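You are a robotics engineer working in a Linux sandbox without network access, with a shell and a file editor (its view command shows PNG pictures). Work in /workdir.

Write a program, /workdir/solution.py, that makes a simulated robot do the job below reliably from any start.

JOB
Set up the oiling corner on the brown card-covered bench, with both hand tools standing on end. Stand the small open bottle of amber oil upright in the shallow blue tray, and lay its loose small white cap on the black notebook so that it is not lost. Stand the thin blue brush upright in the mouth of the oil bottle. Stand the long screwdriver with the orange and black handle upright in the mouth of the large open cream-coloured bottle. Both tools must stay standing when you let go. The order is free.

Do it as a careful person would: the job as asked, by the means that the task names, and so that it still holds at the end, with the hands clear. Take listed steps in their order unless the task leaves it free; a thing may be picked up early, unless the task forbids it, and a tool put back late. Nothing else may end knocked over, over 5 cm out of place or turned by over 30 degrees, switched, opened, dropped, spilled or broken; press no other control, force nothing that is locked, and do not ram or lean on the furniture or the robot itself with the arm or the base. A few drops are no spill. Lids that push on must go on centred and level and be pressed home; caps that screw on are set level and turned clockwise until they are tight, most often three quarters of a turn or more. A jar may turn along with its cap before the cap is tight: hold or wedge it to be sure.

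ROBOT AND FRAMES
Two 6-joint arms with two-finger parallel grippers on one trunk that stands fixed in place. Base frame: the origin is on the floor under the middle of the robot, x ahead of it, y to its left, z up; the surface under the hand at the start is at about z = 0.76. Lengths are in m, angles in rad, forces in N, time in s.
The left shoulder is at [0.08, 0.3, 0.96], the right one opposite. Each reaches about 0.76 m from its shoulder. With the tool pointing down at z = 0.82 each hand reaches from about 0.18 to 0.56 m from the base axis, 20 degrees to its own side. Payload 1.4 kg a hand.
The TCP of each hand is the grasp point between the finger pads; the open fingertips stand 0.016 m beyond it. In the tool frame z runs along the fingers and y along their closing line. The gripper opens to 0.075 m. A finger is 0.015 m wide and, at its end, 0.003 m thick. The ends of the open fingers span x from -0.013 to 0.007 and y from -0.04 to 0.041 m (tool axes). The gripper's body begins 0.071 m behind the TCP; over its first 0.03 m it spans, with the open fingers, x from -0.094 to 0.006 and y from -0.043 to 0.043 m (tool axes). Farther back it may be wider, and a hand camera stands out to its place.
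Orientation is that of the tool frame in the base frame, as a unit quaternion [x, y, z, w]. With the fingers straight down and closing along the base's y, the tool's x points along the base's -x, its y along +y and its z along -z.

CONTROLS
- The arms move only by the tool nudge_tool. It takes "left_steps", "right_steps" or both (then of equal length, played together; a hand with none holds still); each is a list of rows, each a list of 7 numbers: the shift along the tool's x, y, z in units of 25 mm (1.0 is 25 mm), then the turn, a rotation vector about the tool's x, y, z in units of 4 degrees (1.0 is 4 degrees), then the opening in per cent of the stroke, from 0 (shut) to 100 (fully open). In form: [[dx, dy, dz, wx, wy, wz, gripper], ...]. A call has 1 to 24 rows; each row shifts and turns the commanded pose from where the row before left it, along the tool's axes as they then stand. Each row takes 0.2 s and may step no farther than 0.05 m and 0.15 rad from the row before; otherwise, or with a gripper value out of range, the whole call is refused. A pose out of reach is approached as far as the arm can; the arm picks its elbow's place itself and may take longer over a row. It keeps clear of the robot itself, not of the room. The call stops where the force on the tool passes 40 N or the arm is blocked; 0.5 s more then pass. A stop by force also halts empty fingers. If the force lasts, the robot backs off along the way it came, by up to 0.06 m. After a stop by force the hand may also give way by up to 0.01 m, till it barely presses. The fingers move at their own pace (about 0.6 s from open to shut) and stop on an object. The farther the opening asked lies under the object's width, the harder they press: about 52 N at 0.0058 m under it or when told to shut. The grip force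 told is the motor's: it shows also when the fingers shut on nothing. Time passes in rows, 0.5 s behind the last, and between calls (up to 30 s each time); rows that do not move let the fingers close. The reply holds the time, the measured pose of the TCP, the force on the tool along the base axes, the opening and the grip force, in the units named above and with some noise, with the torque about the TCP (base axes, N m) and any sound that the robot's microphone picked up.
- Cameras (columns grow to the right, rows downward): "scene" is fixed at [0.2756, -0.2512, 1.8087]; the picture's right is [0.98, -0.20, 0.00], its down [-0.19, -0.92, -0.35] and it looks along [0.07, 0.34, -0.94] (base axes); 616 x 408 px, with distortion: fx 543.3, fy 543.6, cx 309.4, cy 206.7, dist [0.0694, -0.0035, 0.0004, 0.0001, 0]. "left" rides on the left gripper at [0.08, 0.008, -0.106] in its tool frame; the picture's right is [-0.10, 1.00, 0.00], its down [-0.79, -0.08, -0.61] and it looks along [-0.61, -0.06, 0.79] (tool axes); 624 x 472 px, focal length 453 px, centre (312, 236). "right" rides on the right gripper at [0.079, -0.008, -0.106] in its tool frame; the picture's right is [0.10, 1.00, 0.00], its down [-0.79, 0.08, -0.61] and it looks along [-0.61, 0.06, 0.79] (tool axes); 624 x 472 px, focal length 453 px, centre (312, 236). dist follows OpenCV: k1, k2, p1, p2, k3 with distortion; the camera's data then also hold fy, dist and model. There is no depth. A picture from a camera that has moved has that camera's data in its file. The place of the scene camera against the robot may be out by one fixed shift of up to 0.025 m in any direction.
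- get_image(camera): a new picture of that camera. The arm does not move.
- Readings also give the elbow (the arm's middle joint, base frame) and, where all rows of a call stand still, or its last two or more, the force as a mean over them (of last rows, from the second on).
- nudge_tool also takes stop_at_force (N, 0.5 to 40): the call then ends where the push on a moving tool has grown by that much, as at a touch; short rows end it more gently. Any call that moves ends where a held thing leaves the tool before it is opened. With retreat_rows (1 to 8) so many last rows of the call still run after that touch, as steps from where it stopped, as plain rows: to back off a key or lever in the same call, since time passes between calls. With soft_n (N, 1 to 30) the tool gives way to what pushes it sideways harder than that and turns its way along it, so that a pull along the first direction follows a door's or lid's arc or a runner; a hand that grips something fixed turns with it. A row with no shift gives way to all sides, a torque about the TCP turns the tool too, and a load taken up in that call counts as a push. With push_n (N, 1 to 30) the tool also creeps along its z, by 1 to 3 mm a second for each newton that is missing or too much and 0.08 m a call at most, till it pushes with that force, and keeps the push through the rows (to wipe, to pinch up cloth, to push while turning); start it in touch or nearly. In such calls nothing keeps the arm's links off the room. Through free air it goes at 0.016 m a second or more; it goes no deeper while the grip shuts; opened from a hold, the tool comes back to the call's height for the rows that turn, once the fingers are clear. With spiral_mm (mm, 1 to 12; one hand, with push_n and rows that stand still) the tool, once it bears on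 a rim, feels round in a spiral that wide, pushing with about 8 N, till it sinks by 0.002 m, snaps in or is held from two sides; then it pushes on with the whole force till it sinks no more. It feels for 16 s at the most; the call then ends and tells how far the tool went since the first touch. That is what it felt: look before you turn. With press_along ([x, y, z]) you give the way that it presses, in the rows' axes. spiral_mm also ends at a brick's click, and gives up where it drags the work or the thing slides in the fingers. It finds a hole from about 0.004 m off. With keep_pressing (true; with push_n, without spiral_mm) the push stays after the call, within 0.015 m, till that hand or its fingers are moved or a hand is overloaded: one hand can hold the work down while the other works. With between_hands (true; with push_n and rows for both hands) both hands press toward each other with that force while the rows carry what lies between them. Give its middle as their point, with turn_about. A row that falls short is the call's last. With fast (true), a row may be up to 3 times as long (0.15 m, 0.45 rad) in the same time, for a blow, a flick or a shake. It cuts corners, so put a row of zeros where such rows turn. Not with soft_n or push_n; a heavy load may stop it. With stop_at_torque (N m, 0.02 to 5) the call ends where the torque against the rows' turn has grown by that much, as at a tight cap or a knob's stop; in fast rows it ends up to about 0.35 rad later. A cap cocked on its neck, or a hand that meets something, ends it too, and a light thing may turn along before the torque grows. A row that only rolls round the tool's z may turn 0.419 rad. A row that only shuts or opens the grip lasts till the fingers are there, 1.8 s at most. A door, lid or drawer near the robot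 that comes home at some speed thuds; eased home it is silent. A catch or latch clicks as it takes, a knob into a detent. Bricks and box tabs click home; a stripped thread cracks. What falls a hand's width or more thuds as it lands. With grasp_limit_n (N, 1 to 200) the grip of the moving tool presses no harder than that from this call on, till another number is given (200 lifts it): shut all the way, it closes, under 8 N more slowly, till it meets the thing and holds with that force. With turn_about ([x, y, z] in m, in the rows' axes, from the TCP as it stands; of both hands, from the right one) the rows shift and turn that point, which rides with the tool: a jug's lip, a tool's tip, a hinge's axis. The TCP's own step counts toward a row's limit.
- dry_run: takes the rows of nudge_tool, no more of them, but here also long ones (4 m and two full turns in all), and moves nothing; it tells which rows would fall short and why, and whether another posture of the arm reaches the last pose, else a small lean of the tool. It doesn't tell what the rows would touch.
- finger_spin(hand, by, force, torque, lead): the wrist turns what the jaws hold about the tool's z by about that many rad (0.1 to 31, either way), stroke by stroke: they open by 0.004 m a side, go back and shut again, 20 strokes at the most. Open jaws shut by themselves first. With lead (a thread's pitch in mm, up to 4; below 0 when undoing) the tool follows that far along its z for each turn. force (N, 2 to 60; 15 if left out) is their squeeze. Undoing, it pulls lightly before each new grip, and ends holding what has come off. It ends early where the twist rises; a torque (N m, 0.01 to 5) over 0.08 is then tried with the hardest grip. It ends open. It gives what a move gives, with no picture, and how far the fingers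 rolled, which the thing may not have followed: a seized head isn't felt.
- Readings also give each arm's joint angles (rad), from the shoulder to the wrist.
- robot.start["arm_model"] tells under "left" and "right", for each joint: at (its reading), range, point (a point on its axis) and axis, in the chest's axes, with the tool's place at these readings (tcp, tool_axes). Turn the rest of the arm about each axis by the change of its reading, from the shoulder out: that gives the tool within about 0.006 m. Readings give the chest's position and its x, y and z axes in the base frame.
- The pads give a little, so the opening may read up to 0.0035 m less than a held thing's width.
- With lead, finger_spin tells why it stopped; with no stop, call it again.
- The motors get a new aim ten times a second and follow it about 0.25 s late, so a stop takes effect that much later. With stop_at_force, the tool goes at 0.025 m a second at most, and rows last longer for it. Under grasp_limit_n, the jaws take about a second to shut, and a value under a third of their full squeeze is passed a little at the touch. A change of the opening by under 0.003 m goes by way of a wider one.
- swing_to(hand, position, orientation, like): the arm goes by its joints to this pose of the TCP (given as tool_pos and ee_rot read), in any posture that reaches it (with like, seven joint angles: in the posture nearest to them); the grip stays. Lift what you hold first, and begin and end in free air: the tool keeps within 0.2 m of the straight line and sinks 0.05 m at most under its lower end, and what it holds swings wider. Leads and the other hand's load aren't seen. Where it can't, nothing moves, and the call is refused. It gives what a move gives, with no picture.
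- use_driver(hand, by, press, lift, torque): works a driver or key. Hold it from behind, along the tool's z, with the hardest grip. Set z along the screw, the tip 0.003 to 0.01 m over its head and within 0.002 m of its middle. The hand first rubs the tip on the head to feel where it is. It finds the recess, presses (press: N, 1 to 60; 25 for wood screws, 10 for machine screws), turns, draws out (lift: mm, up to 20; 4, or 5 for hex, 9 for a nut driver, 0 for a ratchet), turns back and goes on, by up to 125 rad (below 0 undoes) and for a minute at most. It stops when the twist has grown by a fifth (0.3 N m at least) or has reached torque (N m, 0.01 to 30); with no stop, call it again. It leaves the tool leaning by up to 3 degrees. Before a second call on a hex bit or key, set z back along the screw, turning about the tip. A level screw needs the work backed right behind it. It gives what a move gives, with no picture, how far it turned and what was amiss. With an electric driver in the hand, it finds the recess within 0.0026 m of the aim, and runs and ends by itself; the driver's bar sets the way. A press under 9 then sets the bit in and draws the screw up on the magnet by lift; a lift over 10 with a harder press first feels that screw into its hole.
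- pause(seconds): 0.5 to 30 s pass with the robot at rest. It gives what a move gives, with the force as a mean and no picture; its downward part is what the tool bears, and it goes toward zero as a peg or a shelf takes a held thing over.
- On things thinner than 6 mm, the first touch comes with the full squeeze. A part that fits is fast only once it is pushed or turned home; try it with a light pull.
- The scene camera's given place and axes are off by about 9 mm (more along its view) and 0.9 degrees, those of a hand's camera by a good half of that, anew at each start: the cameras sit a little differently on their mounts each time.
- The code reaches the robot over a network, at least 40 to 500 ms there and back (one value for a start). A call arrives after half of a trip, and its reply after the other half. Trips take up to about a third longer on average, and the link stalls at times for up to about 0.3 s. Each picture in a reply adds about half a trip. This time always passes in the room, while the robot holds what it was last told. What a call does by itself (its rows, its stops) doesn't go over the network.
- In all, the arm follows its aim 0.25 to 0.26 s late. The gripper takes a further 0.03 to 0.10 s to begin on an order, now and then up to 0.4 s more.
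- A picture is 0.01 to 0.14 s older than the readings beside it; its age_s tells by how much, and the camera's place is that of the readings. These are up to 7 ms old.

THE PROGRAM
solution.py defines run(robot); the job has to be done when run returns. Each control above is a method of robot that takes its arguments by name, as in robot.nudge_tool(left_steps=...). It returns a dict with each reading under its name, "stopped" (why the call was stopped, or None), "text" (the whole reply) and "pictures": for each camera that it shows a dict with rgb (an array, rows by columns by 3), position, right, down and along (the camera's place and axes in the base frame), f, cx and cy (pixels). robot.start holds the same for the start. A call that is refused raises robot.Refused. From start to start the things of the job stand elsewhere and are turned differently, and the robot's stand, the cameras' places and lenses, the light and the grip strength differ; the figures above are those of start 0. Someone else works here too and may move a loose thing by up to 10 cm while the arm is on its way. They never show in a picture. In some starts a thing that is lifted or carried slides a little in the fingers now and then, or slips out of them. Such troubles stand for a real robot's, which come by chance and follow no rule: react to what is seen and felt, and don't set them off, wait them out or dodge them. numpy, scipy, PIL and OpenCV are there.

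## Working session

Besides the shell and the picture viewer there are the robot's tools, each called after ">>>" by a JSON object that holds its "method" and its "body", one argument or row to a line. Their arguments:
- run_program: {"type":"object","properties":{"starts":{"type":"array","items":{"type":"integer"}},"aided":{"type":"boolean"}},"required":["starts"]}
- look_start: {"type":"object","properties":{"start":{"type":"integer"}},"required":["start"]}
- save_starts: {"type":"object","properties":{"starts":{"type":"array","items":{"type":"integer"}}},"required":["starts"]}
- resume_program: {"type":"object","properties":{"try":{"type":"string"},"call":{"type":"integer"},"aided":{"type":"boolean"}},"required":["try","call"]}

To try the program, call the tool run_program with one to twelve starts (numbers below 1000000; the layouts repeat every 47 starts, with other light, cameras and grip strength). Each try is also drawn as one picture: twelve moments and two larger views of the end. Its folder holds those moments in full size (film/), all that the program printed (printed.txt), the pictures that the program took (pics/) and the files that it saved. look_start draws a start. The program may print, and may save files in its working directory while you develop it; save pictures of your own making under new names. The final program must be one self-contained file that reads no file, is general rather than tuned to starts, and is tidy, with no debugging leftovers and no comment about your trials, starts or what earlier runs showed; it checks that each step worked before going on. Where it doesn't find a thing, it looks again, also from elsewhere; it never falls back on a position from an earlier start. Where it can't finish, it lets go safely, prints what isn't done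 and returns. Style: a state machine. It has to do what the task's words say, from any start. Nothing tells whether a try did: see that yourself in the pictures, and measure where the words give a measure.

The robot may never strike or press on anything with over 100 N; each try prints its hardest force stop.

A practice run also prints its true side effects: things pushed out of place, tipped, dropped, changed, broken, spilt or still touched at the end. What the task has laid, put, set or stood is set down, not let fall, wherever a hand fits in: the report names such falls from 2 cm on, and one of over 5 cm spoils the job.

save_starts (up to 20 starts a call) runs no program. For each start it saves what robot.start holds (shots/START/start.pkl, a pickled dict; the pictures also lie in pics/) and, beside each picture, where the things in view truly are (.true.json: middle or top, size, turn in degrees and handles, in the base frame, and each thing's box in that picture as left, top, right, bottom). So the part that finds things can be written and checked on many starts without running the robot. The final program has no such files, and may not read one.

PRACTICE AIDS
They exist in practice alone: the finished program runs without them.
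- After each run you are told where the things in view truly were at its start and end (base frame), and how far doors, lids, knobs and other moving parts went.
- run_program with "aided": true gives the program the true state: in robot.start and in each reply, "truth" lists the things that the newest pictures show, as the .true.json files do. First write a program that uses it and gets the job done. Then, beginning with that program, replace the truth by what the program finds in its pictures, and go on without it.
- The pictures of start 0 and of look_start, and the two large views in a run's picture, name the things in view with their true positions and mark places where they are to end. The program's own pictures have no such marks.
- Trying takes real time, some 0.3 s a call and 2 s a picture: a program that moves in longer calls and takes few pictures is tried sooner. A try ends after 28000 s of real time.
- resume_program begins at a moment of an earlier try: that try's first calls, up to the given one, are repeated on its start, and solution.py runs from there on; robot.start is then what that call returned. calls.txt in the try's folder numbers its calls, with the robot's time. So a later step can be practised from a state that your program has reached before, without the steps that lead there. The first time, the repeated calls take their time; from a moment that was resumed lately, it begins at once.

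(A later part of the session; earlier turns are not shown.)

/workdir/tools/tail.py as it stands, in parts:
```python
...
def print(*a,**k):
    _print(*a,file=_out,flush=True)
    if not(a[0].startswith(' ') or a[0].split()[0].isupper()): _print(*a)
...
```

>>> {"method": "run_program", "body": {
  "starts": [39,40,41,42,43,44,45,46],
  "aided": false
}}

```text
start 39: the simulator could not run this start; take another

start 40: the program ran to its end; ended at 580 s after 266 calls; force stops 0; side effects: none; picture: runs/034_start40/film.png
truly, at the start (base frame, m): small oil bottle middle [0.618, -0.14, 0.809], turned -18.0 degrees; bobbin tray middle [0.47, 0.01, 0.769], turned 90.0 degrees; small lint brush middle [0.39, -0.028, 0.767], turned 101.0 degrees; cross screwdriver middle [0.324, -0.092, 0.775], turned -88.0 degrees; large glue bottle middle [0.508, -0.124, 0.846], turned 98.0 degrees; lid middle [0.37, 0.06, 0.768], turned 90.0 degrees; tally book middle [0.304, 0.279, 0.768], turned -2.0 degrees; masking tape roll middle [0.432, -0.2, 0.782], turned 90.0 degrees; shoe upper middle [0.578, 0.211, 0.829], its own corners [[0.586, 0.293, 0.813], [0.522, 0.272, 0.814], [0.567, 0.112, 0.813], [0.644, 0.137, 0.811]], 100% lying open; shoe upper middle [0.577, 0.211, 0.826], its own corners [[0.586, 0.293, 0.811], [0.522, 0.272, 0.81], [0.567, 0.112, 0.81], [0.643, 0.137, 0.809]], 100% lying open; shoe upper middle [0.577, 0.211, 0.824], its own corners [[0.586, 0.293, 0.807], [0.522, 0.272, 0.808], [0.567, 0.112, 0.807], [0.643, 0.137, 0.807]], 100% lying open; shoe upper middle [0.577, 0.211, 0.821], its own corners [[0.586, 0.293, 0.805], [0.522, 0.272, 0.805], [0.567, 0.112, 0.804], [0.643, 0.137, 0.804]], 100% lying open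; shoe upper middle [0.578, 0.211, 0.818], its own corners [[0.586, 0.293, 0.802], [0.522, 0.272, 0.802], [0.568, 0.112, 0.802], [0.643, 0.137, 0.802]], 100% lying open; shoe upper middle [0.578, 0.211, 0.816], its own corners [[0.586, 0.293, 0.8], [0.523, 0.272, 0.8], [0.568, 0.112, 0.8], [0.643, 0.137, 0.8]], 100% lying open; red basket middle [0.627, 0.196, 0.814], turned 108.0 degrees; black insole board pack middle [0.627, 0.196, 0.782], turned 108.0 degrees
truly, at the end (base frame, m): small oil bottle middle [0.472, 0.009, 0.814], turned -71.0 degrees; bobbin tray middle [0.47, 0.01, 0.769], turned 90.0 degrees; small lint brush middle [0.472, 0.01, 0.825], turned -179.0 degrees; cross screwdriver middle [0.51, -0.128, 0.929], turned -9.0 degrees; large glue bottle middle [0.508, -0.124, 0.846], turned 98.0 degrees; lid middle [0.302, 0.277, 0.781], turned 126.0 degrees; tally book middle [0.304, 0.279, 0.768], turned -2.0 degrees; masking tape roll middle [0.432, -0.2, 0.782], turned 90.0 degrees

start 41: the program ran to its end; ended at 435 s after 241 calls; force stops 0; side effects: none; picture: runs/034_start41/film.png
truly, at the start (base frame, m): small oil bottle middle [0.622, -0.24, 0.809], turned 146.0 degrees; bobbin tray middle [0.47, -0.09, 0.769], turned 90.0 degrees; small lint brush middle [0.353, -0.186, 0.765], turned -74.0 degrees; cross screwdriver middle [0.293, -0.134, 0.777], turned 94.0 degrees; large glue bottle middle [0.508, -0.224, 0.846], turned 98.0 degrees; lid middle [0.37, -0.04, 0.768], turned 90.0 degrees; tally book middle [0.322, 0.094, 0.768], turned -1.0 degrees; masking tape roll middle [0.432, -0.3, 0.782], turned 90.0 degrees; strap snippet middle [0.378, -0.112, 0.762], its own corners [[0.386, -0.121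, 0.762], [0.383, -0.102, 0.762], [0.369, -0.104, 0.762], [0.372, -0.123, 0.762]], 100% lying open; shoe upper middle [0.578, 0.111, 0.829], its own corners [[0.586, 0.193, 0.813], [0.522, 0.172, 0.814], [0.567, 0.012, 0.813], [0.644, 0.037, 0.811]], 100% lying open; shoe upper middle [0.577, 0.111, 0.826], its own corners [[0.586, 0.193, 0.811], [0.522, 0.172, 0.81], [0.567, 0.012, 0.81], [0.643, 0.037, 0.809]], 100% lying open; shoe upper middle [0.577, 0.111, 0.824], its own corners [[0.586, 0.193, 0.807], [0.522, 0.172, 0.808], [0.567, 0.012, 0.807], [0.643, 0.037, 0.807]], 100% lying open; shoe upper middle [0.577, 0.111, 0.821], its own corners [[0.586, 0.193, 0.805], [0.522, 0.172, 0.805], [0.567, 0.012, 0.804], [0.643, 0.037, 0.804]], 100% lying open; shoe upper middle [0.578, 0.111, 0.818], its own corners [[0.586, 0.193, 0.802], [0.522, 0.172, 0.802], [0.568, 0.012, 0.802], [0.643, 0.037, 0.802]], 100% lying open; shoe upper middle [0.578, 0.111, 0.816], its own corners [[0.586, 0.193, 0.8], [0.523, 0.172, 0.8], [0.568, 0.012, 0.8], [0.643, 0.037, 0.8]], 100% lying open; small tape roll middle [0.675, -0.317, 0.766], turned 90.0 degrees
truly, at the end (base frame, m): small oil bottle middle [0.474, -0.095, 0.814], turned 147.0 degrees; bobbin tray middle [0.47, -0.09, 0.769], turned 90.0 degrees; small lint brush middle [0.477, -0.094, 0.824], turned 175.0 degrees; cross screwdriver middle [0.505, -0.224, 0.928], turned 169.0 degrees; large glue bottle middle [0.509, -0.224, 0.846], turned 98.0 degrees; lid middle [0.326, 0.093, 0.781], turned 88.0 degrees; tally book middle [0.322, 0.094, 0.768], turned -1.0 degrees; masking tape roll middle [0.432, -0.3, 0.782], turned 90.0 degrees

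start 42: the program ran to its end; ended at 559 s after 295 calls; force stops 0; side effects: none; picture: runs/034_start42/film.png
truly, at the start (base frame, m): small oil bottle middle [0.593, -0.199, 0.809], turned 5.0 degrees; bobbin tray middle [0.42, -0.04, 0.769], turned 90.0 degrees; small lint brush middle [0.347, -0.105, 0.766], turned 99.0 degrees; cross screwdriver middle [0.238, -0.099, 0.775], turned 86.0 degrees; large glue bottle middle [0.5, -0.212, 0.846], turned -61.0 degrees; lid middle [0.32, 0.01, 0.768], turned 90.0 degrees; tally book middle [0.3, 0.17, 0.768], turned 180.0 degrees; masking tape roll middle [0.382, -0.25, 0.782], turned 90.0 degrees; shoe upper middle [0.528, 0.161, 0.829], its own corners [[0.536, 0.243, 0.813], [0.472, 0.222, 0.814], [0.517, 0.062, 0.813], [0.594, 0.087, 0.811]], 100% lying open; shoe upper middle [0.527, 0.161, 0.826], its own corners [[0.536, 0.243, 0.811], [0.472, 0.222, 0.81], [0.517, 0.062, 0.81], [0.593, 0.087, 0.809]], 100% lying open; shoe upper middle [0.527, 0.161, 0.824], its own corners [[0.536, 0.243, 0.807], [0.472, 0.222, 0.808], [0.517, 0.062, 0.807], [0.593, 0.087, 0.807]], 100% lying open; shoe upper middle [0.527, 0.161, 0.821], its own corners [[0.536, 0.243, 0.805], [0.472, 0.222, 0.805], [0.517, 0.062, 0.804], [0.593, 0.087, 0.804]], 100% lying open; shoe upper middle [0.528, 0.161, 0.818], its own corners [[0.536, 0.243, 0.802], [0.472, 0.222, 0.802], [0.518, 0.062, 0.802], [0.593, 0.087, 0.802]], 100% lying open; shoe upper middle [0.528, 0.161, 0.816], its own corners [[0.536, 0.243, 0.8], [0.473, 0.222, 0.8], [0.518, 0.062, 0.8], [0.593, 0.087, 0.8]], 100% lying open; red basket middle [0.577, 0.146, 0.814], turned 108.0 degrees; black insole board pack middle [0.577, 0.146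, 0.782], turned 108.0 degrees
truly, at the end (base frame, m): small oil bottle middle [0.42, -0.043, 0.814], turned 18.0 degrees; bobbin tray middle [0.42, -0.04, 0.769], turned 90.0 degrees; small lint brush middle [0.42, -0.043, 0.825], turned 180.0 degrees; cross screwdriver middle [0.468, -0.187, 0.93], turned -63.0 degrees; large glue bottle middle [0.47, -0.189, 0.846], turned -62.0 degrees; lid middle [0.298, 0.168, 0.781], turned 109.0 degrees; tally book middle [0.3, 0.17, 0.768], turned -180.0 degrees; masking tape roll middle [0.382, -0.25, 0.782], turned 90.0 degrees

start 43: the program ran to its end; ended at 561 s after 286 calls; force stops 0; side effects: none; picture: runs/034_start43/film.png
truly, at the start (base frame, m): small oil bottle middle [0.606, -0.294, 0.809], turned 150.0 degrees; bobbin tray middle [0.47, -0.04, 0.769], turned 90.0 degrees; small lint brush middle [0.391, -0.075, 0.767], turned 113.0 degrees; cross screwdriver middle [0.278, -0.063, 0.777], turned 79.0 degrees; large glue bottle middle [0.508, -0.174, 0.846], turned 98.0 degrees; lid middle [0.37, 0.01, 0.768], turned 90.0 degrees; tally book middle [0.312, 0.178, 0.768], turned 1.0 degrees; masking tape roll middle [0.432, -0.25, 0.782], turned 90.0 degrees; shoe upper middle [0.578, 0.161, 0.829], its own corners [[0.586, 0.243, 0.813], [0.522, 0.222, 0.814], [0.567, 0.062, 0.813], [0.644, 0.087, 0.811]], 100% lying open; shoe upper middle [0.577, 0.161, 0.826], its own corners [[0.586, 0.243, 0.811], [0.522, 0.222, 0.81], [0.567, 0.062, 0.81], [0.643, 0.087, 0.809]], 100% lying open; shoe upper middle [0.577, 0.161, 0.824], its own corners [[0.586, 0.243, 0.807], [0.522, 0.222, 0.808], [0.567, 0.062, 0.807], [0.643, 0.087, 0.807]], 100% lying open; shoe upper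 middle [0.577, 0.161, 0.821], its own corners [[0.586, 0.243, 0.805], [0.522, 0.222, 0.805], [0.567, 0.062, 0.804], [0.643, 0.087, 0.804]], 100% lying open; shoe upper middle [0.578, 0.161, 0.818], its own corners [[0.586, 0.243, 0.802], [0.522, 0.222, 0.802], [0.568, 0.062, 0.802], [0.643, 0.087, 0.802]], 100% lying open; shoe upper middle [0.578, 0.161, 0.816], its own corners [[0.586, 0.243, 0.8], [0.523, 0.222, 0.8], [0.568, 0.062, 0.8], [0.643, 0.087, 0.8]], 100% lying open; strap snippet middle [0.378, -0.062, 0.762], its own corners [[0.386, -0.071, 0.762], [0.383, -0.052, 0.762], [0.369, -0.054, 0.762], [0.372, -0.073, 0.762]], 100% lying open; red basket middle [0.627, 0.146, 0.814], turned 108.0 degrees
truly, at the end (base frame, m): small oil bottle middle [0.472, -0.037, 0.814], turned -174.0 degrees; bobbin tray middle [0.472, -0.039, 0.769], turned 90.0 degrees; small lint brush middle [0.473, -0.041, 0.825], turned -128.0 degrees; cross screwdriver middle [0.507, -0.174, 0.93], turned -125.0 degrees; large glue bottle middle [0.508, -0.174, 0.846], turned 98.0 degrees; lid middle [0.321, 0.175, 0.781], turned 107.0 degrees; tally book middle [0.312, 0.178, 0.768], turned 1.0 degrees; masking tape roll middle [0.432, -0.25, 0.782], turned 90.0 degrees

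start 44: the program ran to its end; ended at 535 s after 287 calls; force stops 0; side effects: none; picture: runs/034_start44/film.png
truly, at the start (base frame, m): small oil bottle middle [0.627, -0.149, 0.809], turned -127.0 degrees; bobbin tray middle [0.47, 0.01, 0.769], turned 90.0 degrees; small lint brush middle [0.358, -0.071, 0.765], turned -71.0 degrees; cross screwdriver middle [0.298, -0.077, 0.775], turned 94.0 degrees; large glue bottle middle [0.508, -0.124, 0.846], turned 98.0 degrees; lid middle [0.37, 0.06, 0.768], turned 90.0 degrees; tally book middle [0.317, 0.239, 0.768], turned -168.0 degrees; masking tape roll middle [0.432, -0.2, 0.782], turned 90.0 degrees; shoe upper middle [0.578, 0.211, 0.829], its own corners [[0.586, 0.293, 0.813], [0.522, 0.272, 0.814], [0.567, 0.112, 0.813], [0.644, 0.137, 0.811]], 100% lying open; shoe upper middle [0.577, 0.211, 0.826], its own corners [[0.586, 0.293, 0.811], [0.522, 0.272, 0.81], [0.567, 0.112, 0.81], [0.643, 0.137, 0.809]], 100% lying open; shoe upper middle [0.577, 0.211, 0.824], its own corners [[0.586, 0.293, 0.807], [0.522, 0.272, 0.808], [0.567, 0.112, 0.807], [0.643, 0.137, 0.807]], 100% lying open; shoe upper middle [0.577, 0.211, 0.821], its own corners [[0.586, 0.293, 0.805], [0.522, 0.272, 0.805], [0.567, 0.112, 0.804], [0.643, 0.137, 0.804]], 100% lying open; shoe upper middle [0.578, 0.211, 0.818], its own corners [[0.586, 0.293, 0.802], [0.522, 0.272, 0.802], [0.568, 0.112, 0.802], [0.643, 0.137, 0.802]], 100% lying open; shoe upper middle [0.578, 0.211, 0.816], its own corners [[0.586, 0.293, 0.8], [0.523, 0.272, 0.8], [0.568, 0.112, 0.8], [0.643, 0.137, 0.8]], 100% lying open; red basket middle [0.627, 0.196, 0.814], turned 108.0 degrees; black insole board pack middle [0.627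, 0.196, 0.782], turned 108.0 degrees
truly, at the end (base frame, m): small oil bottle middle [0.471, 0.011, 0.814], turned -113.0 degrees; bobbin tray middle [0.47, 0.01, 0.769], turned 90.0 degrees; small lint brush middle [0.474, 0.011, 0.825], turned 179.0 degrees; cross screwdriver middle [0.506, -0.122, 0.93], turned 48.0 degrees; large glue bottle middle [0.509, -0.124, 0.846], turned 98.0 degrees; lid middle [0.317, 0.234, 0.781], turned 108.0 degrees; tally book middle [0.317, 0.239, 0.768], turned -168.0 degrees; masking tape roll middle [0.432, -0.2, 0.782], turned 90.0 degrees

start 45: the program ran to its end; ended at 603 s after 317 calls; force stops 0; side effects: none; picture: runs/034_start45/film.png
truly, at the start (base frame, m): small oil bottle middle [0.533, -0.269, 0.809], turned -11.0 degrees; bobbin tray middle [0.42, -0.04, 0.769], turned 90.0 degrees; small lint brush middle [0.338, -0.136, 0.765], turned -99.0 degrees; cross screwdriver middle [0.263, -0.094, 0.776], turned 96.0 degrees; large glue bottle middle [0.442, -0.149, 0.846], turned -9.0 degrees; lid middle [0.32, 0.01, 0.768], turned 90.0 degrees; tally book middle [0.255, 0.15, 0.768], turned 88.0 degrees; masking tape roll middle [0.382, -0.25, 0.782], turned 90.0 degrees; small tape roll middle [0.625, -0.267, 0.766], turned 90.0 degrees; water bottle middle [0.662, -0.323, 0.855], turned 90.0 degrees; lid middle [0.662, -0.323, 0.945], turned 90.0 degrees; strap snippet middle [0.328, -0.062, 0.762], its own corners [[0.336, -0.071, 0.762], [0.333, -0.052, 0.762], [0.319, -0.054, 0.762], [0.322, -0.073, 0.762]], 100% lying open; shoe upper middle [0.528, 0.161, 0.829], its own corners [[0.536, 0.243, 0.813], [0.472, 0.222, 0.814], [0.517, 0.062, 0.813], [0.594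, 0.087, 0.811]], 100% lying open; shoe upper middle [0.527, 0.161, 0.826], its own corners [[0.536, 0.243, 0.811], [0.472, 0.222, 0.81], [0.517, 0.062, 0.81], [0.593, 0.087, 0.809]], 100% lying open; shoe upper middle [0.527, 0.161, 0.824], its own corners [[0.536, 0.243, 0.807], [0.472, 0.222, 0.808], [0.517, 0.062, 0.807], [0.593, 0.087, 0.807]], 100% lying open; shoe upper middle [0.527, 0.161, 0.821], its own corners [[0.536, 0.243, 0.805], [0.472, 0.222, 0.805], [0.517, 0.062, 0.804], [0.593, 0.087, 0.804]], 100% lying open
truly, at the end (base frame, m): small oil bottle middle [0.418, 0.025, 0.814], turned 33.0 degrees; bobbin tray middle [0.415, 0.026, 0.769], turned 90.0 degrees; small lint brush middle [0.419, 0.028, 0.825], turned 162.0 degrees; cross screwdriver middle [0.441, -0.148, 0.93], turned 129.0 degrees; large glue bottle middle [0.442, -0.149, 0.846], turned -9.0 degrees; lid middle [0.255, 0.151, 0.781], turned 90.0 degrees; tally book middle [0.255, 0.15, 0.768], turned 88.0 degrees; masking tape roll middle [0.382, -0.25, 0.782], turned 90.0 degrees

start 46: the program ran to its end; ended at 773 s after 399 calls; force stops 0; side effects: none; picture: runs/034_start46/film.png
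truly, at the start (base frame, m): small oil bottle middle [0.605, -0.16, 0.809], turned 3.0 degrees; bobbin tray middle [0.47, 0.01, 0.769], turned 90.0 degrees; small lint brush middle [0.359, -0.031, 0.766], turned -78.0 degrees; cross screwdriver middle [0.267, -0.069, 0.775], turned -87.0 degrees; large glue bottle middle [0.525, -0.179, 0.846], turned 92.0 degrees; lid middle [0.37, 0.06, 0.768], turned 90.0 degrees; tally book middle [0.302, 0.211, 0.768], turned 92.0 degrees; masking tape roll middle [0.432, -0.2, 0.782], turned 90.0 degrees; shoe upper middle [0.578, 0.211, 0.829], its own corners [[0.586, 0.293, 0.813], [0.522, 0.272, 0.814], [0.567, 0.112, 0.813], [0.644, 0.137, 0.811]], 100% lying open; shoe upper middle [0.577, 0.211, 0.826], its own corners [[0.586, 0.293, 0.811], [0.522, 0.272, 0.81], [0.567, 0.112, 0.81], [0.643, 0.137, 0.809]], 100% lying open; shoe upper middle [0.577, 0.211, 0.824], its own corners [[0.586, 0.293, 0.807], [0.522, 0.272, 0.808], [0.567, 0.112, 0.807], [0.643, 0.137, 0.807]], 100% lying open; shoe upper middle [0.577, 0.211, 0.821], its own corners [[0.586, 0.293, 0.805], [0.522, 0.272, 0.805], [0.567, 0.112, 0.804], [0.643, 0.137, 0.804]], 100% lying open; shoe upper middle [0.578, 0.211, 0.818], its own corners [[0.586, 0.293, 0.802], [0.522, 0.272, 0.802], [0.568, 0.112, 0.802], [0.643, 0.137, 0.802]], 100% lying open; shoe upper middle [0.578, 0.211, 0.816], its own corners [[0.586, 0.293, 0.8], [0.523, 0.272, 0.8], [0.568, 0.112, 0.8], [0.643, 0.137, 0.8]], 100% lying open; red basket middle [0.627, 0.196, 0.814], turned 108.0 degrees; black insole board pack middle [0.627, 0.196, 0.782], turned 108.0 degrees
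truly, at the end (base frame, m): small oil bottle middle [0.477, -0.006, 0.814], turned 15.0 degrees; bobbin tray middle [0.473, 0.009, 0.769], turned 91.0 degrees; small lint brush middle [0.476, -0.005, 0.825], turned -30.0 degrees; cross screwdriver middle [0.526, -0.208, 0.93], turned 143.0 degrees; large glue bottle middle [0.529, -0.21, 0.846], turned 95.0 degrees; lid middle [0.31, 0.214, 0.781], turned 99.0 degrees; tally book middle [0.302, 0.211, 0.768], turned 92.0 degrees
carry: the left arm stopped: stopped in row 7 (left hand): the held thing left the tool; the commanded pose is now the measured one
```

```bash
cd /workdir; ls runs/034_start45/film | head -20; python - <<'E'
import cv2,numpy as np
ims=[]
for s in range(40,47):
    im=cv2.imread(f'runs/034_start{s}/film.png'); e=im[600:1000,:640].copy(); cv2.putText(e,str(s),(25,30),0,1,(255,255,0),2); ims.append(e)
ims.append(0*ims[0])
cv2.imwrite('viz/ends034.png',np.vstack([np.hstack(ims[k:k+2]) for k in range(0,8,2)]))
E
```

```text
00_0s.png
01_60s.png
02_103s.png
03_140s.png
04_194s.png
05_260s.png
06_329s.png
07_399s.png
08_454s.png
09_521s.png
10_583s.png
11_603s.png
```

View /workdir/runs/034_start45/film.png

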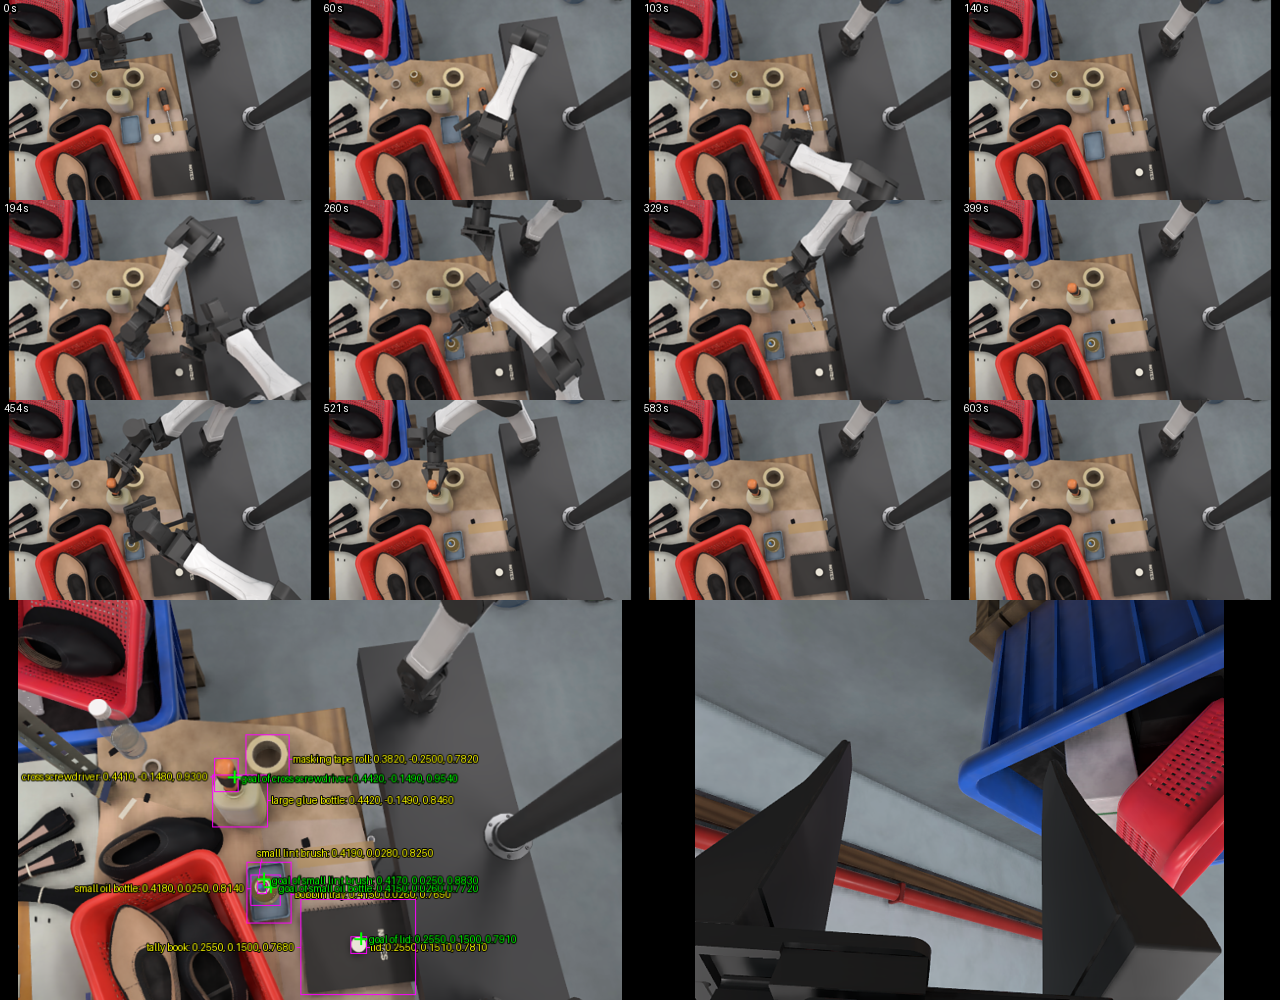

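View /workdir/viz/ends034.png

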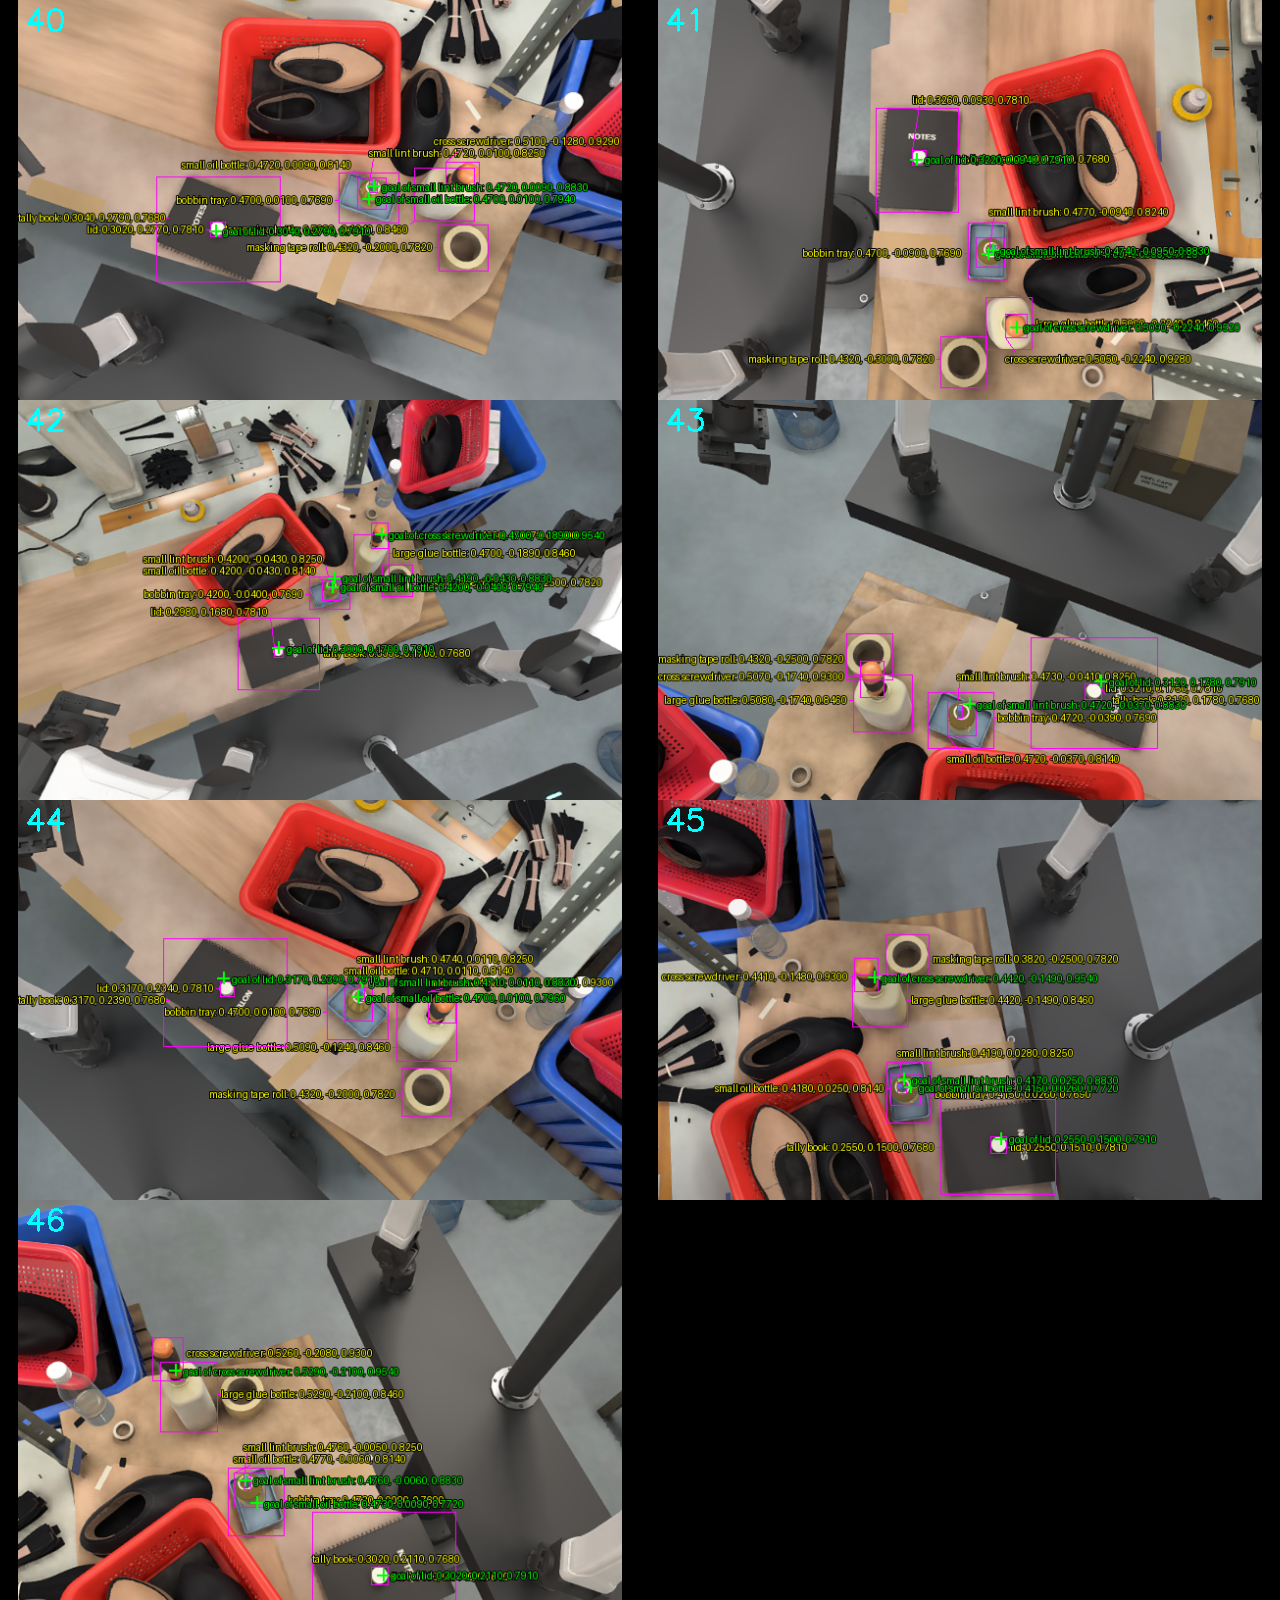

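```bash
cd /workdir; python -c "
for s in (86,133,5001,5006,5010,5015,5020,5025,5030,5035,5040,5045,5050): print(s,s%47,end=' | ')"; cmp solution.py /tmp/final_034.py && echo same; for s in 40 41 42 43 44 45 46; do echo $s; cat runs/034_start$s/printed.txt | cut -c1-150; done
```

```text
86 39 | 133 39 | 5001 19 | 5006 24 | 5010 28 | 5015 33 | 5020 38 | 5025 43 | 5030 1 | 5035 6 | 5040 11 | 5045 16 | 5050 21 | same
40
41
42
43
44
45
46
carry: the left arm stopped: stopped in row 7 (left hand): the held thing left the tool; the commanded pose is now the measured one
```

>>> {"method": "run_program", "body": {
  "starts": [86,5001,5006,5010,5015,5020,5030,5035],
  "aided": false
}}

```text
start 86: the simulator could not run this start; take another

start 5001: the program ran to its end; ended at 493 s after 250 calls; force stops 0; side effects: none; picture: runs/035_start5001/film.png
truly, at the start (base frame, m): small oil bottle middle [0.546, -0.244, 0.809], turned -155.0 degrees; bobbin tray middle [0.42, -0.09, 0.769], turned 90.0 degrees; small lint brush middle [0.305, -0.129, 0.766], turned 73.0 degrees; cross screwdriver middle [0.243, -0.147, 0.775], turned 86.0 degrees; large glue bottle middle [0.458, -0.224, 0.846], turned 98.0 degrees; lid middle [0.32, -0.04, 0.768], turned 90.0 degrees; tally book middle [0.3, 0.12, 0.768], turned 180.0 degrees; masking tape roll middle [0.382, -0.3, 0.782], turned 90.0 degrees; strap snippet middle [0.328, -0.112, 0.762], its own corners [[0.336, -0.121, 0.762], [0.333, -0.102, 0.762], [0.319, -0.104, 0.762], [0.322, -0.123, 0.762]], 100% lying open; shoe upper middle [0.528, 0.111, 0.829], its own corners [[0.536, 0.193, 0.813], [0.472, 0.172, 0.814], [0.517, 0.012, 0.813], [0.594, 0.037, 0.811]], 100%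 lying open; shoe upper middle [0.527, 0.111, 0.826], its own corners [[0.536, 0.193, 0.811], [0.472, 0.172, 0.81], [0.517, 0.012, 0.81], [0.593, 0.037, 0.809]], 100% lying open; shoe upper middle [0.527, 0.111, 0.824], its own corners [[0.536, 0.193, 0.807], [0.472, 0.172, 0.808], [0.517, 0.012, 0.807], [0.593, 0.037, 0.807]], 100% lying open; shoe upper middle [0.527, 0.111, 0.821], its own corners [[0.536, 0.193, 0.805], [0.472, 0.172, 0.805], [0.517, 0.012, 0.804], [0.593, 0.037, 0.804]], 100% lying open; shoe upper middle [0.528, 0.111, 0.818], its own corners [[0.536, 0.193, 0.802], [0.472, 0.172, 0.802], [0.518, 0.012, 0.802], [0.593, 0.037, 0.802]], 100% lying open; shoe upper middle [0.528, 0.111, 0.816], its own corners [[0.536, 0.193, 0.8], [0.473, 0.172, 0.8], [0.518, 0.012, 0.8], [0.593, 0.037, 0.8]], 100% lying open; red basket middle [0.577, 0.096, 0.814], turned 108.0 degrees
truly, at the end (base frame, m): small oil bottle middle [0.42, -0.09, 0.814], turned -147.0 degrees; bobbin tray middle [0.42, -0.09, 0.769], turned 90.0 degrees; small lint brush middle [0.422, -0.089, 0.825], turned 180.0 degrees; cross screwdriver middle [0.428, -0.209, 0.93], turned 164.0 degrees; large glue bottle middle [0.43, -0.21, 0.846], turned 100.0 degrees; lid middle [0.296, 0.121, 0.781], turned 92.0 degrees; tally book middle [0.3, 0.12, 0.768], turned 180.0 degrees; masking tape roll middle [0.382, -0.3, 0.782], turned 90.0 degrees; lid middle [0.662, -0.373, 0.945], turned 90.0 degrees

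start 5006: the program ran to its end; ended at 504 s after 262 calls; force stops 0; side effects: none; picture: runs/035_start5006/film.png
truly, at the start (base frame, m): small oil bottle middle [0.613, -0.145, 0.809], turned -105.0 degrees; bobbin tray middle [0.47, 0.01, 0.769], turned 90.0 degrees; small lint brush middle [0.376, -0.091, 0.764], turned 50.0 degrees; cross screwdriver middle [0.281, 0.011, 0.777], turned 93.0 degrees; large glue bottle middle [0.508, -0.124, 0.846], turned 98.0 degrees; lid middle [0.37, 0.06, 0.768], turned 90.0 degrees; tally book middle [0.297, 0.266, 0.768], turned -91.0 degrees; masking tape roll middle [0.432, -0.2, 0.782], turned 90.0 degrees; shoe upper middle [0.578, 0.211, 0.829], its own corners [[0.586, 0.293, 0.813], [0.522, 0.272, 0.814], [0.567, 0.112, 0.813], [0.644, 0.137, 0.811]], 100% lying open; shoe upper middle [0.577, 0.211, 0.826], its own corners [[0.586, 0.293, 0.811], [0.522, 0.272, 0.81], [0.567, 0.112, 0.81], [0.643, 0.137, 0.809]], 100% lying open; shoe upper middle [0.577, 0.211, 0.824], its own corners [[0.586, 0.293, 0.807], [0.522, 0.272, 0.808], [0.567, 0.112, 0.807], [0.643, 0.137, 0.807]], 100% lying open; shoe upper middle [0.577, 0.211, 0.821], its own corners [[0.586, 0.293, 0.805], [0.522, 0.272, 0.805], [0.567, 0.112, 0.804], [0.643, 0.137, 0.804]], 100% lying open; shoe upper middle [0.578, 0.211, 0.818], its own corners [[0.586, 0.293, 0.802], [0.522, 0.272, 0.802], [0.568, 0.112, 0.802], [0.643, 0.137, 0.802]], 100% lying open; shoe upper middle [0.578, 0.211, 0.816], its own corners [[0.586, 0.293, 0.8], [0.523, 0.272, 0.8], [0.568, 0.112, 0.8], [0.643, 0.137, 0.8]], 100% lying open; red basket middle [0.627, 0.196, 0.814], turned 108.0 degrees; black insole board pack middle [0.627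, 0.196, 0.782], turned 108.0 degrees
truly, at the end (base frame, m): small oil bottle middle [0.47, 0.006, 0.814], turned -116.0 degrees; bobbin tray middle [0.47, 0.01, 0.769], turned 90.0 degrees; small lint brush middle [0.47, 0.007, 0.825], turned -100.0 degrees; cross screwdriver middle [0.509, -0.121, 0.929], turned 23.0 degrees; large glue bottle middle [0.509, -0.124, 0.846], turned 98.0 degrees; lid middle [0.299, 0.261, 0.781], turned 151.0 degrees; tally book middle [0.297, 0.266, 0.768], turned -91.0 degrees

start 5010: the program ran to its end; ended at 642 s after 354 calls; force stops 0; side effects: none; picture: runs/035_start5010/film.png
truly, at the start (base frame, m): small oil bottle middle [0.615, -0.225, 0.809], turned 84.0 degrees; bobbin tray middle [0.47, 0.01, 0.769], turned 90.0 degrees; small lint brush middle [0.353, -0.022, 0.766], turned -67.0 degrees; cross screwdriver middle [0.287, -0.019, 0.777], turned -87.0 degrees; large glue bottle middle [0.53, -0.188, 0.846], turned -91.0 degrees; lid middle [0.37, 0.06, 0.768], turned 90.0 degrees; tally book middle [0.35, 0.22, 0.768], turned 180.0 degrees; masking tape roll middle [0.432, -0.2, 0.782], turned 90.0 degrees; shoe upper middle [0.578, 0.211, 0.829], its own corners [[0.586, 0.293, 0.813], [0.522, 0.272, 0.814], [0.567, 0.112, 0.813], [0.644, 0.137, 0.811]], 100% lying open; shoe upper middle [0.577, 0.211, 0.826], its own corners [[0.586, 0.293, 0.811], [0.522, 0.272, 0.81], [0.567, 0.112, 0.81], [0.643, 0.137, 0.809]], 100% lying open; shoe upper middle [0.577, 0.211, 0.824], its own corners [[0.586, 0.293, 0.807], [0.522, 0.272, 0.808], [0.567, 0.112, 0.807], [0.643, 0.137, 0.807]], 100% lying open; shoe upper middle [0.577, 0.211, 0.821], its own corners [[0.586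, 0.293, 0.805], [0.522, 0.272, 0.805], [0.567, 0.112, 0.804], [0.643, 0.137, 0.804]], 100% lying open; shoe upper middle [0.578, 0.211, 0.818], its own corners [[0.586, 0.293, 0.802], [0.522, 0.272, 0.802], [0.568, 0.112, 0.802], [0.643, 0.137, 0.802]], 100% lying open; shoe upper middle [0.578, 0.211, 0.816], its own corners [[0.586, 0.293, 0.8], [0.523, 0.272, 0.8], [0.568, 0.112, 0.8], [0.643, 0.137, 0.8]], 100% lying open; red basket middle [0.627, 0.196, 0.814], turned 108.0 degrees; black insole board pack middle [0.627, 0.196, 0.782], turned 108.0 degrees
truly, at the end (base frame, m): small oil bottle middle [0.469, 0.009, 0.814], turned 100.0 degrees; bobbin tray middle [0.47, 0.01, 0.769], turned 90.0 degrees; small lint brush middle [0.471, 0.011, 0.825], turned 163.0 degrees; cross screwdriver middle [0.527, -0.187, 0.928], turned 174.0 degrees; large glue bottle middle [0.531, -0.188, 0.846], turned -92.0 degrees; lid middle [0.385, 0.265, 0.781], turned 107.0 degrees; tally book middle [0.386, 0.266, 0.768], turned -179.0 degrees

start 5015: the program ran to its end; ended at 793 s after 428 calls; force stops 0; side effects: none; picture: runs/035_start5015/film.png
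truly, at the start (base frame, m): small oil bottle middle [0.696, -0.142, 0.809], turned 90.0 degrees; bobbin tray middle [0.52, 0.01, 0.769], turned 90.0 degrees; small lint brush middle [0.389, -0.193, 0.764], turned 118.0 degrees; cross screwdriver middle [0.35, -0.02, 0.777], turned 90.0 degrees; large glue bottle middle [0.599, -0.202, 0.846], turned -55.0 degrees; lid middle [0.42, 0.06, 0.768], turned 90.0 degrees; tally book middle [0.358, 0.275, 0.768], turned -154.0 degrees; masking tape roll middle [0.482, -0.2, 0.782], turned 90.0 degrees; shoe upper middle [0.628, 0.211, 0.829], its own corners [[0.636, 0.293, 0.813], [0.572, 0.272, 0.814], [0.617, 0.112, 0.813], [0.694, 0.137, 0.811]], 100% lying open; shoe upper middle [0.627, 0.211, 0.826], its own corners [[0.636, 0.293, 0.811], [0.572, 0.272, 0.81], [0.617, 0.112, 0.81], [0.693, 0.137, 0.809]], 100% lying open; shoe upper middle [0.627, 0.211, 0.824], its own corners [[0.636, 0.293, 0.807], [0.572, 0.272, 0.808], [0.617, 0.112, 0.807], [0.693, 0.137, 0.807]], 100% lying open; shoe upper middle [0.627, 0.211, 0.821], its own corners [[0.636, 0.293, 0.805], [0.572, 0.272, 0.805], [0.617, 0.112, 0.804], [0.693, 0.137, 0.804]], 100% lying open; shoe upper middle [0.628, 0.211, 0.818], its own corners [[0.636, 0.293, 0.802], [0.572, 0.272, 0.802], [0.618, 0.112, 0.802], [0.693, 0.137, 0.802]], 100% lying open; shoe upper middle [0.628, 0.211, 0.816], its own corners [[0.636, 0.293, 0.8], [0.573, 0.272, 0.8], [0.618, 0.112, 0.8], [0.693, 0.137, 0.8]], 100% lying open; red basket middle [0.677, 0.196, 0.814], turned 108.0 degrees; strap snippet middle [0.428, -0.012, 0.762], its own corners [[0.436, -0.021, 0.762], [0.433, -0.002, 0.762], [0.419, -0.004, 0.762], [0.422, -0.023, 0.762]], 100% lying open
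truly, at the end (base frame, m): small oil bottle middle [0.519, 0.012, 0.814], turned 94.0 degrees; bobbin tray middle [0.52, 0.01, 0.769], turned 90.0 degrees; small lint brush middle [0.519, 0.011, 0.825], turned 180.0 degrees; cross screwdriver middle [0.583, -0.23, 0.93], turned 40.0 degrees; large glue bottle middle [0.583, -0.232, 0.846], turned -56.0 degrees; lid middle [0.357, 0.274, 0.781], turned 129.0 degrees; tally book middle [0.358, 0.275, 0.768], turned -154.0 degrees
carry: the right arm stopped: stopped in row 8 (right hand): the held thing left the tool; the commanded pose is now the measured one
carry: no clear way for the screwdriver

start 5020: the program ran to its end; ended at 509 s after 233 calls; force stops 0; side effects: none; picture: runs/035_start5020/film.png
truly, at the start (base frame, m): small oil bottle middle [0.626, -0.245, 0.809], turned -72.0 degrees; bobbin tray middle [0.47, -0.09, 0.769], turned 90.0 degrees; small lint brush middle [0.384, -0.184, 0.765], turned 78.0 degrees; cross screwdriver middle [0.308, -0.21, 0.775], turned -106.0 degrees; large glue bottle middle [0.488, -0.196, 0.846], turned -4.0 degrees; lid middle [0.37, -0.04, 0.768], turned 90.0 degrees; tally book middle [0.283, 0.099, 0.768], turned 1.0 degrees; masking tape roll middle [0.432, -0.3, 0.782], turned 90.0 degrees; strap snippet middle [0.378, -0.112, 0.762], its own corners [[0.386, -0.121, 0.762], [0.383, -0.102, 0.762], [0.369, -0.104, 0.762], [0.372, -0.123, 0.762]], 100% lying open; shoe upper middle [0.578, 0.111, 0.829], its own corners [[0.586, 0.193, 0.813], [0.522, 0.172, 0.814], [0.567, 0.012, 0.813], [0.644, 0.037, 0.811]], 100% lying open; shoe upper middle [0.577, 0.111, 0.826], its own corners [[0.586, 0.193, 0.811], [0.522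, 0.172, 0.81], [0.567, 0.012, 0.81], [0.643, 0.037, 0.809]], 100% lying open; shoe upper middle [0.577, 0.111, 0.824], its own corners [[0.586, 0.193, 0.807], [0.522, 0.172, 0.808], [0.567, 0.012, 0.807], [0.643, 0.037, 0.807]], 100% lying open; shoe upper middle [0.577, 0.111, 0.821], its own corners [[0.586, 0.193, 0.805], [0.522, 0.172, 0.805], [0.567, 0.012, 0.804], [0.643, 0.037, 0.804]], 100% lying open; shoe upper middle [0.578, 0.111, 0.818], its own corners [[0.586, 0.193, 0.802], [0.522, 0.172, 0.802], [0.568, 0.012, 0.802], [0.643, 0.037, 0.802]], 100% lying open; shoe upper middle [0.578, 0.111, 0.816], its own corners [[0.586, 0.193, 0.8], [0.523, 0.172, 0.8], [0.568, 0.012, 0.8], [0.643, 0.037, 0.8]], 100% lying open; small tape roll middle [0.675, -0.317, 0.766], turned 90.0 degrees
truly, at the end (base frame, m): small oil bottle middle [0.47, -0.092, 0.814], turned -93.0 degrees; bobbin tray middle [0.47, -0.09, 0.769], turned 90.0 degrees; small lint brush middle [0.47, -0.093, 0.825], turned 179.0 degrees; cross screwdriver middle [0.488, -0.2, 0.928], turned -72.0 degrees; large glue bottle middle [0.488, -0.196, 0.846], turned -5.0 degrees; lid middle [0.348, 0.093, 0.781], turned 98.0 degrees; tally book middle [0.345, 0.089, 0.768], turned 3.0 degrees; masking tape roll middle [0.432, -0.3, 0.782], turned 90.0 degrees
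grasp: the right hand's load has slipped

start 5030: the program ran to its end; ended at 524 s after 278 calls; force stops 0; side effects: none; picture: runs/035_start5030/film.png
truly, at the start (base frame, m): small oil bottle middle [0.623, -0.136, 0.809], turned -13.0 degrees; bobbin tray middle [0.47, 0.01, 0.769], turned 90.0 degrees; small lint brush middle [0.4, -0.091, 0.764], turned -173.0 degrees; cross screwdriver middle [0.291, -0.093, 0.775], turned -89.0 degrees; large glue bottle middle [0.508, -0.124, 0.846], turned 98.0 degrees; lid middle [0.37, 0.06, 0.768], turned 90.0 degrees; tally book middle [0.295, 0.264, 0.768], turned -166.0 degrees; masking tape roll middle [0.432, -0.2, 0.782], turned 90.0 degrees; shoe upper middle [0.578, 0.211, 0.829], its own corners [[0.586, 0.293, 0.813], [0.522, 0.272, 0.814], [0.567, 0.112, 0.813], [0.644, 0.137, 0.811]], 100% lying open; shoe upper middle [0.577, 0.211, 0.826], its own corners [[0.586, 0.293, 0.811], [0.522, 0.272, 0.81], [0.567, 0.112, 0.81], [0.643, 0.137, 0.809]], 100% lying open; shoe upper middle [0.577, 0.211, 0.824], its own corners [[0.586, 0.293, 0.807], [0.522, 0.272, 0.808], [0.567, 0.112, 0.807], [0.643, 0.137, 0.807]], 100% lying open; shoe upper middle [0.577, 0.211, 0.821], its own corners [[0.586, 0.293, 0.805], [0.522, 0.272, 0.805], [0.567, 0.112, 0.804], [0.643, 0.137, 0.804]], 100% lying open; shoe upper middle [0.578, 0.211, 0.818], its own corners [[0.586, 0.293, 0.802], [0.522, 0.272, 0.802], [0.568, 0.112, 0.802], [0.643, 0.137, 0.802]], 100% lying open; shoe upper middle [0.578, 0.211, 0.816], its own corners [[0.586, 0.293, 0.8], [0.523, 0.272, 0.8], [0.568, 0.112, 0.8], [0.643, 0.137, 0.8]], 100% lying open; red basket middle [0.627, 0.196, 0.814], turned 108.0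 degrees; black insole board pack middle [0.627, 0.196, 0.782], turned 108.0 degrees
truly, at the end (base frame, m): small oil bottle middle [0.473, 0.007, 0.814], turned -95.0 degrees; bobbin tray middle [0.47, 0.01, 0.769], turned 90.0 degrees; small lint brush middle [0.474, 0.007, 0.825], turned 84.0 degrees; cross screwdriver middle [0.505, -0.124, 0.928], turned 147.0 degrees; large glue bottle middle [0.509, -0.124, 0.846], turned 98.0 degrees; lid middle [0.295, 0.263, 0.781], turned 116.0 degrees; tally book middle [0.295, 0.264, 0.768], turned -166.0 degrees; masking tape roll middle [0.432, -0.2, 0.782], turned 90.0 degrees
reach: the screwdriver is not where it was

start 5035: the program ran to its end; ended at 651 s after 348 calls; force stops 0; side effects: none; picture: runs/035_start5035/film.png
truly, at the start (base frame, m): small oil bottle middle [0.58, -0.242, 0.809], turned 83.0 degrees; bobbin tray middle [0.47, -0.04, 0.769], turned 90.0 degrees; small lint brush middle [0.357, -0.191, 0.764], turned -101.0 degrees; cross screwdriver middle [0.3, -0.07, 0.777], turned 90.0 degrees; large glue bottle middle [0.459, -0.157, 0.846], turned -179.0 degrees; lid middle [0.37, 0.01, 0.768], turned 90.0 degrees; tally book middle [0.285, 0.226, 0.768], turned -173.0 degrees; masking tape roll middle [0.432, -0.25, 0.782], turned 90.0 degrees; shoe upper middle [0.578, 0.161, 0.829], its own corners [[0.586, 0.243, 0.813], [0.522, 0.222, 0.814], [0.567, 0.062, 0.813], [0.644, 0.087, 0.811]], 100% lying open; shoe upper middle [0.577, 0.161, 0.826], its own corners [[0.586, 0.243, 0.811], [0.522, 0.222, 0.81], [0.567, 0.062, 0.81], [0.643, 0.087, 0.809]], 100% lying open; shoe upper middle [0.577, 0.161, 0.824], its own corners [[0.586, 0.243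, 0.807], [0.522, 0.222, 0.808], [0.567, 0.062, 0.807], [0.643, 0.087, 0.807]], 100% lying open; shoe upper middle [0.577, 0.161, 0.821], its own corners [[0.586, 0.243, 0.805], [0.522, 0.222, 0.805], [0.567, 0.062, 0.804], [0.643, 0.087, 0.804]], 100% lying open; shoe upper middle [0.578, 0.161, 0.818], its own corners [[0.586, 0.243, 0.802], [0.522, 0.222, 0.802], [0.568, 0.062, 0.802], [0.643, 0.087, 0.802]], 100% lying open; shoe upper middle [0.578, 0.161, 0.816], its own corners [[0.586, 0.243, 0.8], [0.523, 0.222, 0.8], [0.568, 0.062, 0.8], [0.643, 0.087, 0.8]], 100% lying open; strap snippet middle [0.378, -0.062, 0.762], its own corners [[0.386, -0.071, 0.762], [0.383, -0.052, 0.762], [0.369, -0.054, 0.762], [0.372, -0.073, 0.762]], 100% lying open; red basket middle [0.627, 0.146, 0.814], turned 108.0 degrees
truly, at the end (base frame, m): small oil bottle middle [0.468, -0.041, 0.814], turned 90.0 degrees; bobbin tray middle [0.47, -0.04, 0.769], turned 90.0 degrees; small lint brush middle [0.466, -0.042, 0.825], turned 180.0 degrees; cross screwdriver middle [0.455, -0.156, 0.93], turned 119.0 degrees; large glue bottle middle [0.46, -0.159, 0.846], turned 178.0 degrees; lid middle [0.287, 0.224, 0.781], turned 114.0 degrees; tally book middle [0.285, 0.226, 0.768], turned -173.0 degrees; masking tape roll middle [0.432, -0.25, 0.782], turned 90.0 degrees
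carry: the right arm stopped: stopped in row 7 (right hand): the held thing left the tool; the commanded pose is now the measured one
```

```bash
cd /workdir; python - <<'E'
import cv2,numpy as np,glob
ims=[]
for s in (5001,5006,5010,5015,5020,5030,5035):
    f=sorted(glob.glob(f'runs/035_start{s}/film/*.png'))[-1]; e=cv2.resize(cv2.imread(f),(540,358),interpolation=cv2.INTER_AREA); cv2.putText(e,str(s),(10,30),0,1,(255,255,0),2); ims.append(e)
ims+= [0*ims[0]]*2
cv2.imwrite('viz/ends035.png',np.vstack([np.hstack(ims[k:k+3]) for k in range(0,9,3)]))
E
ls runs/035_start5015; head -3 runs/035_start5015/calls.txt; grep -v "nudge_tool$\|get_image$" runs/035_start5015/calls.txt runs/035_start5020/calls.txt runs/035_start5035/calls.txt runs/034_start46/calls.txt | head; cat runs/035_start5015/pics/006_scene.json | head -c 600
```

```text
calls.txt
film
film.png
pics
printed.txt
solution.py
1 1.8 s nudge_tool
2 4.5 s nudge_tool
3 6.3 s nudge_tool
runs/035_start5015/calls.txt:358 660.7 s swing_to
runs/034_start46/calls.txt:151 316.3 s swing_to
runs/034_start46/calls.txt:293 566.8 s swing_to
{"position": [0.2878, 0.0469, 1.8772], "right": [-0.2602, -0.9655, 0.0], "down": [-0.9397, 0.2533, -0.2297], "along": [0.2218, -0.0598, -0.9733], "f": 459.0, "cx": 309.4, "cy": 206.7, "fy": 459.3, "dist": [0.0694, -0.0035, 0.0004, 0.0001, 0], "model": "radial", "age_s": 0.109}
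```

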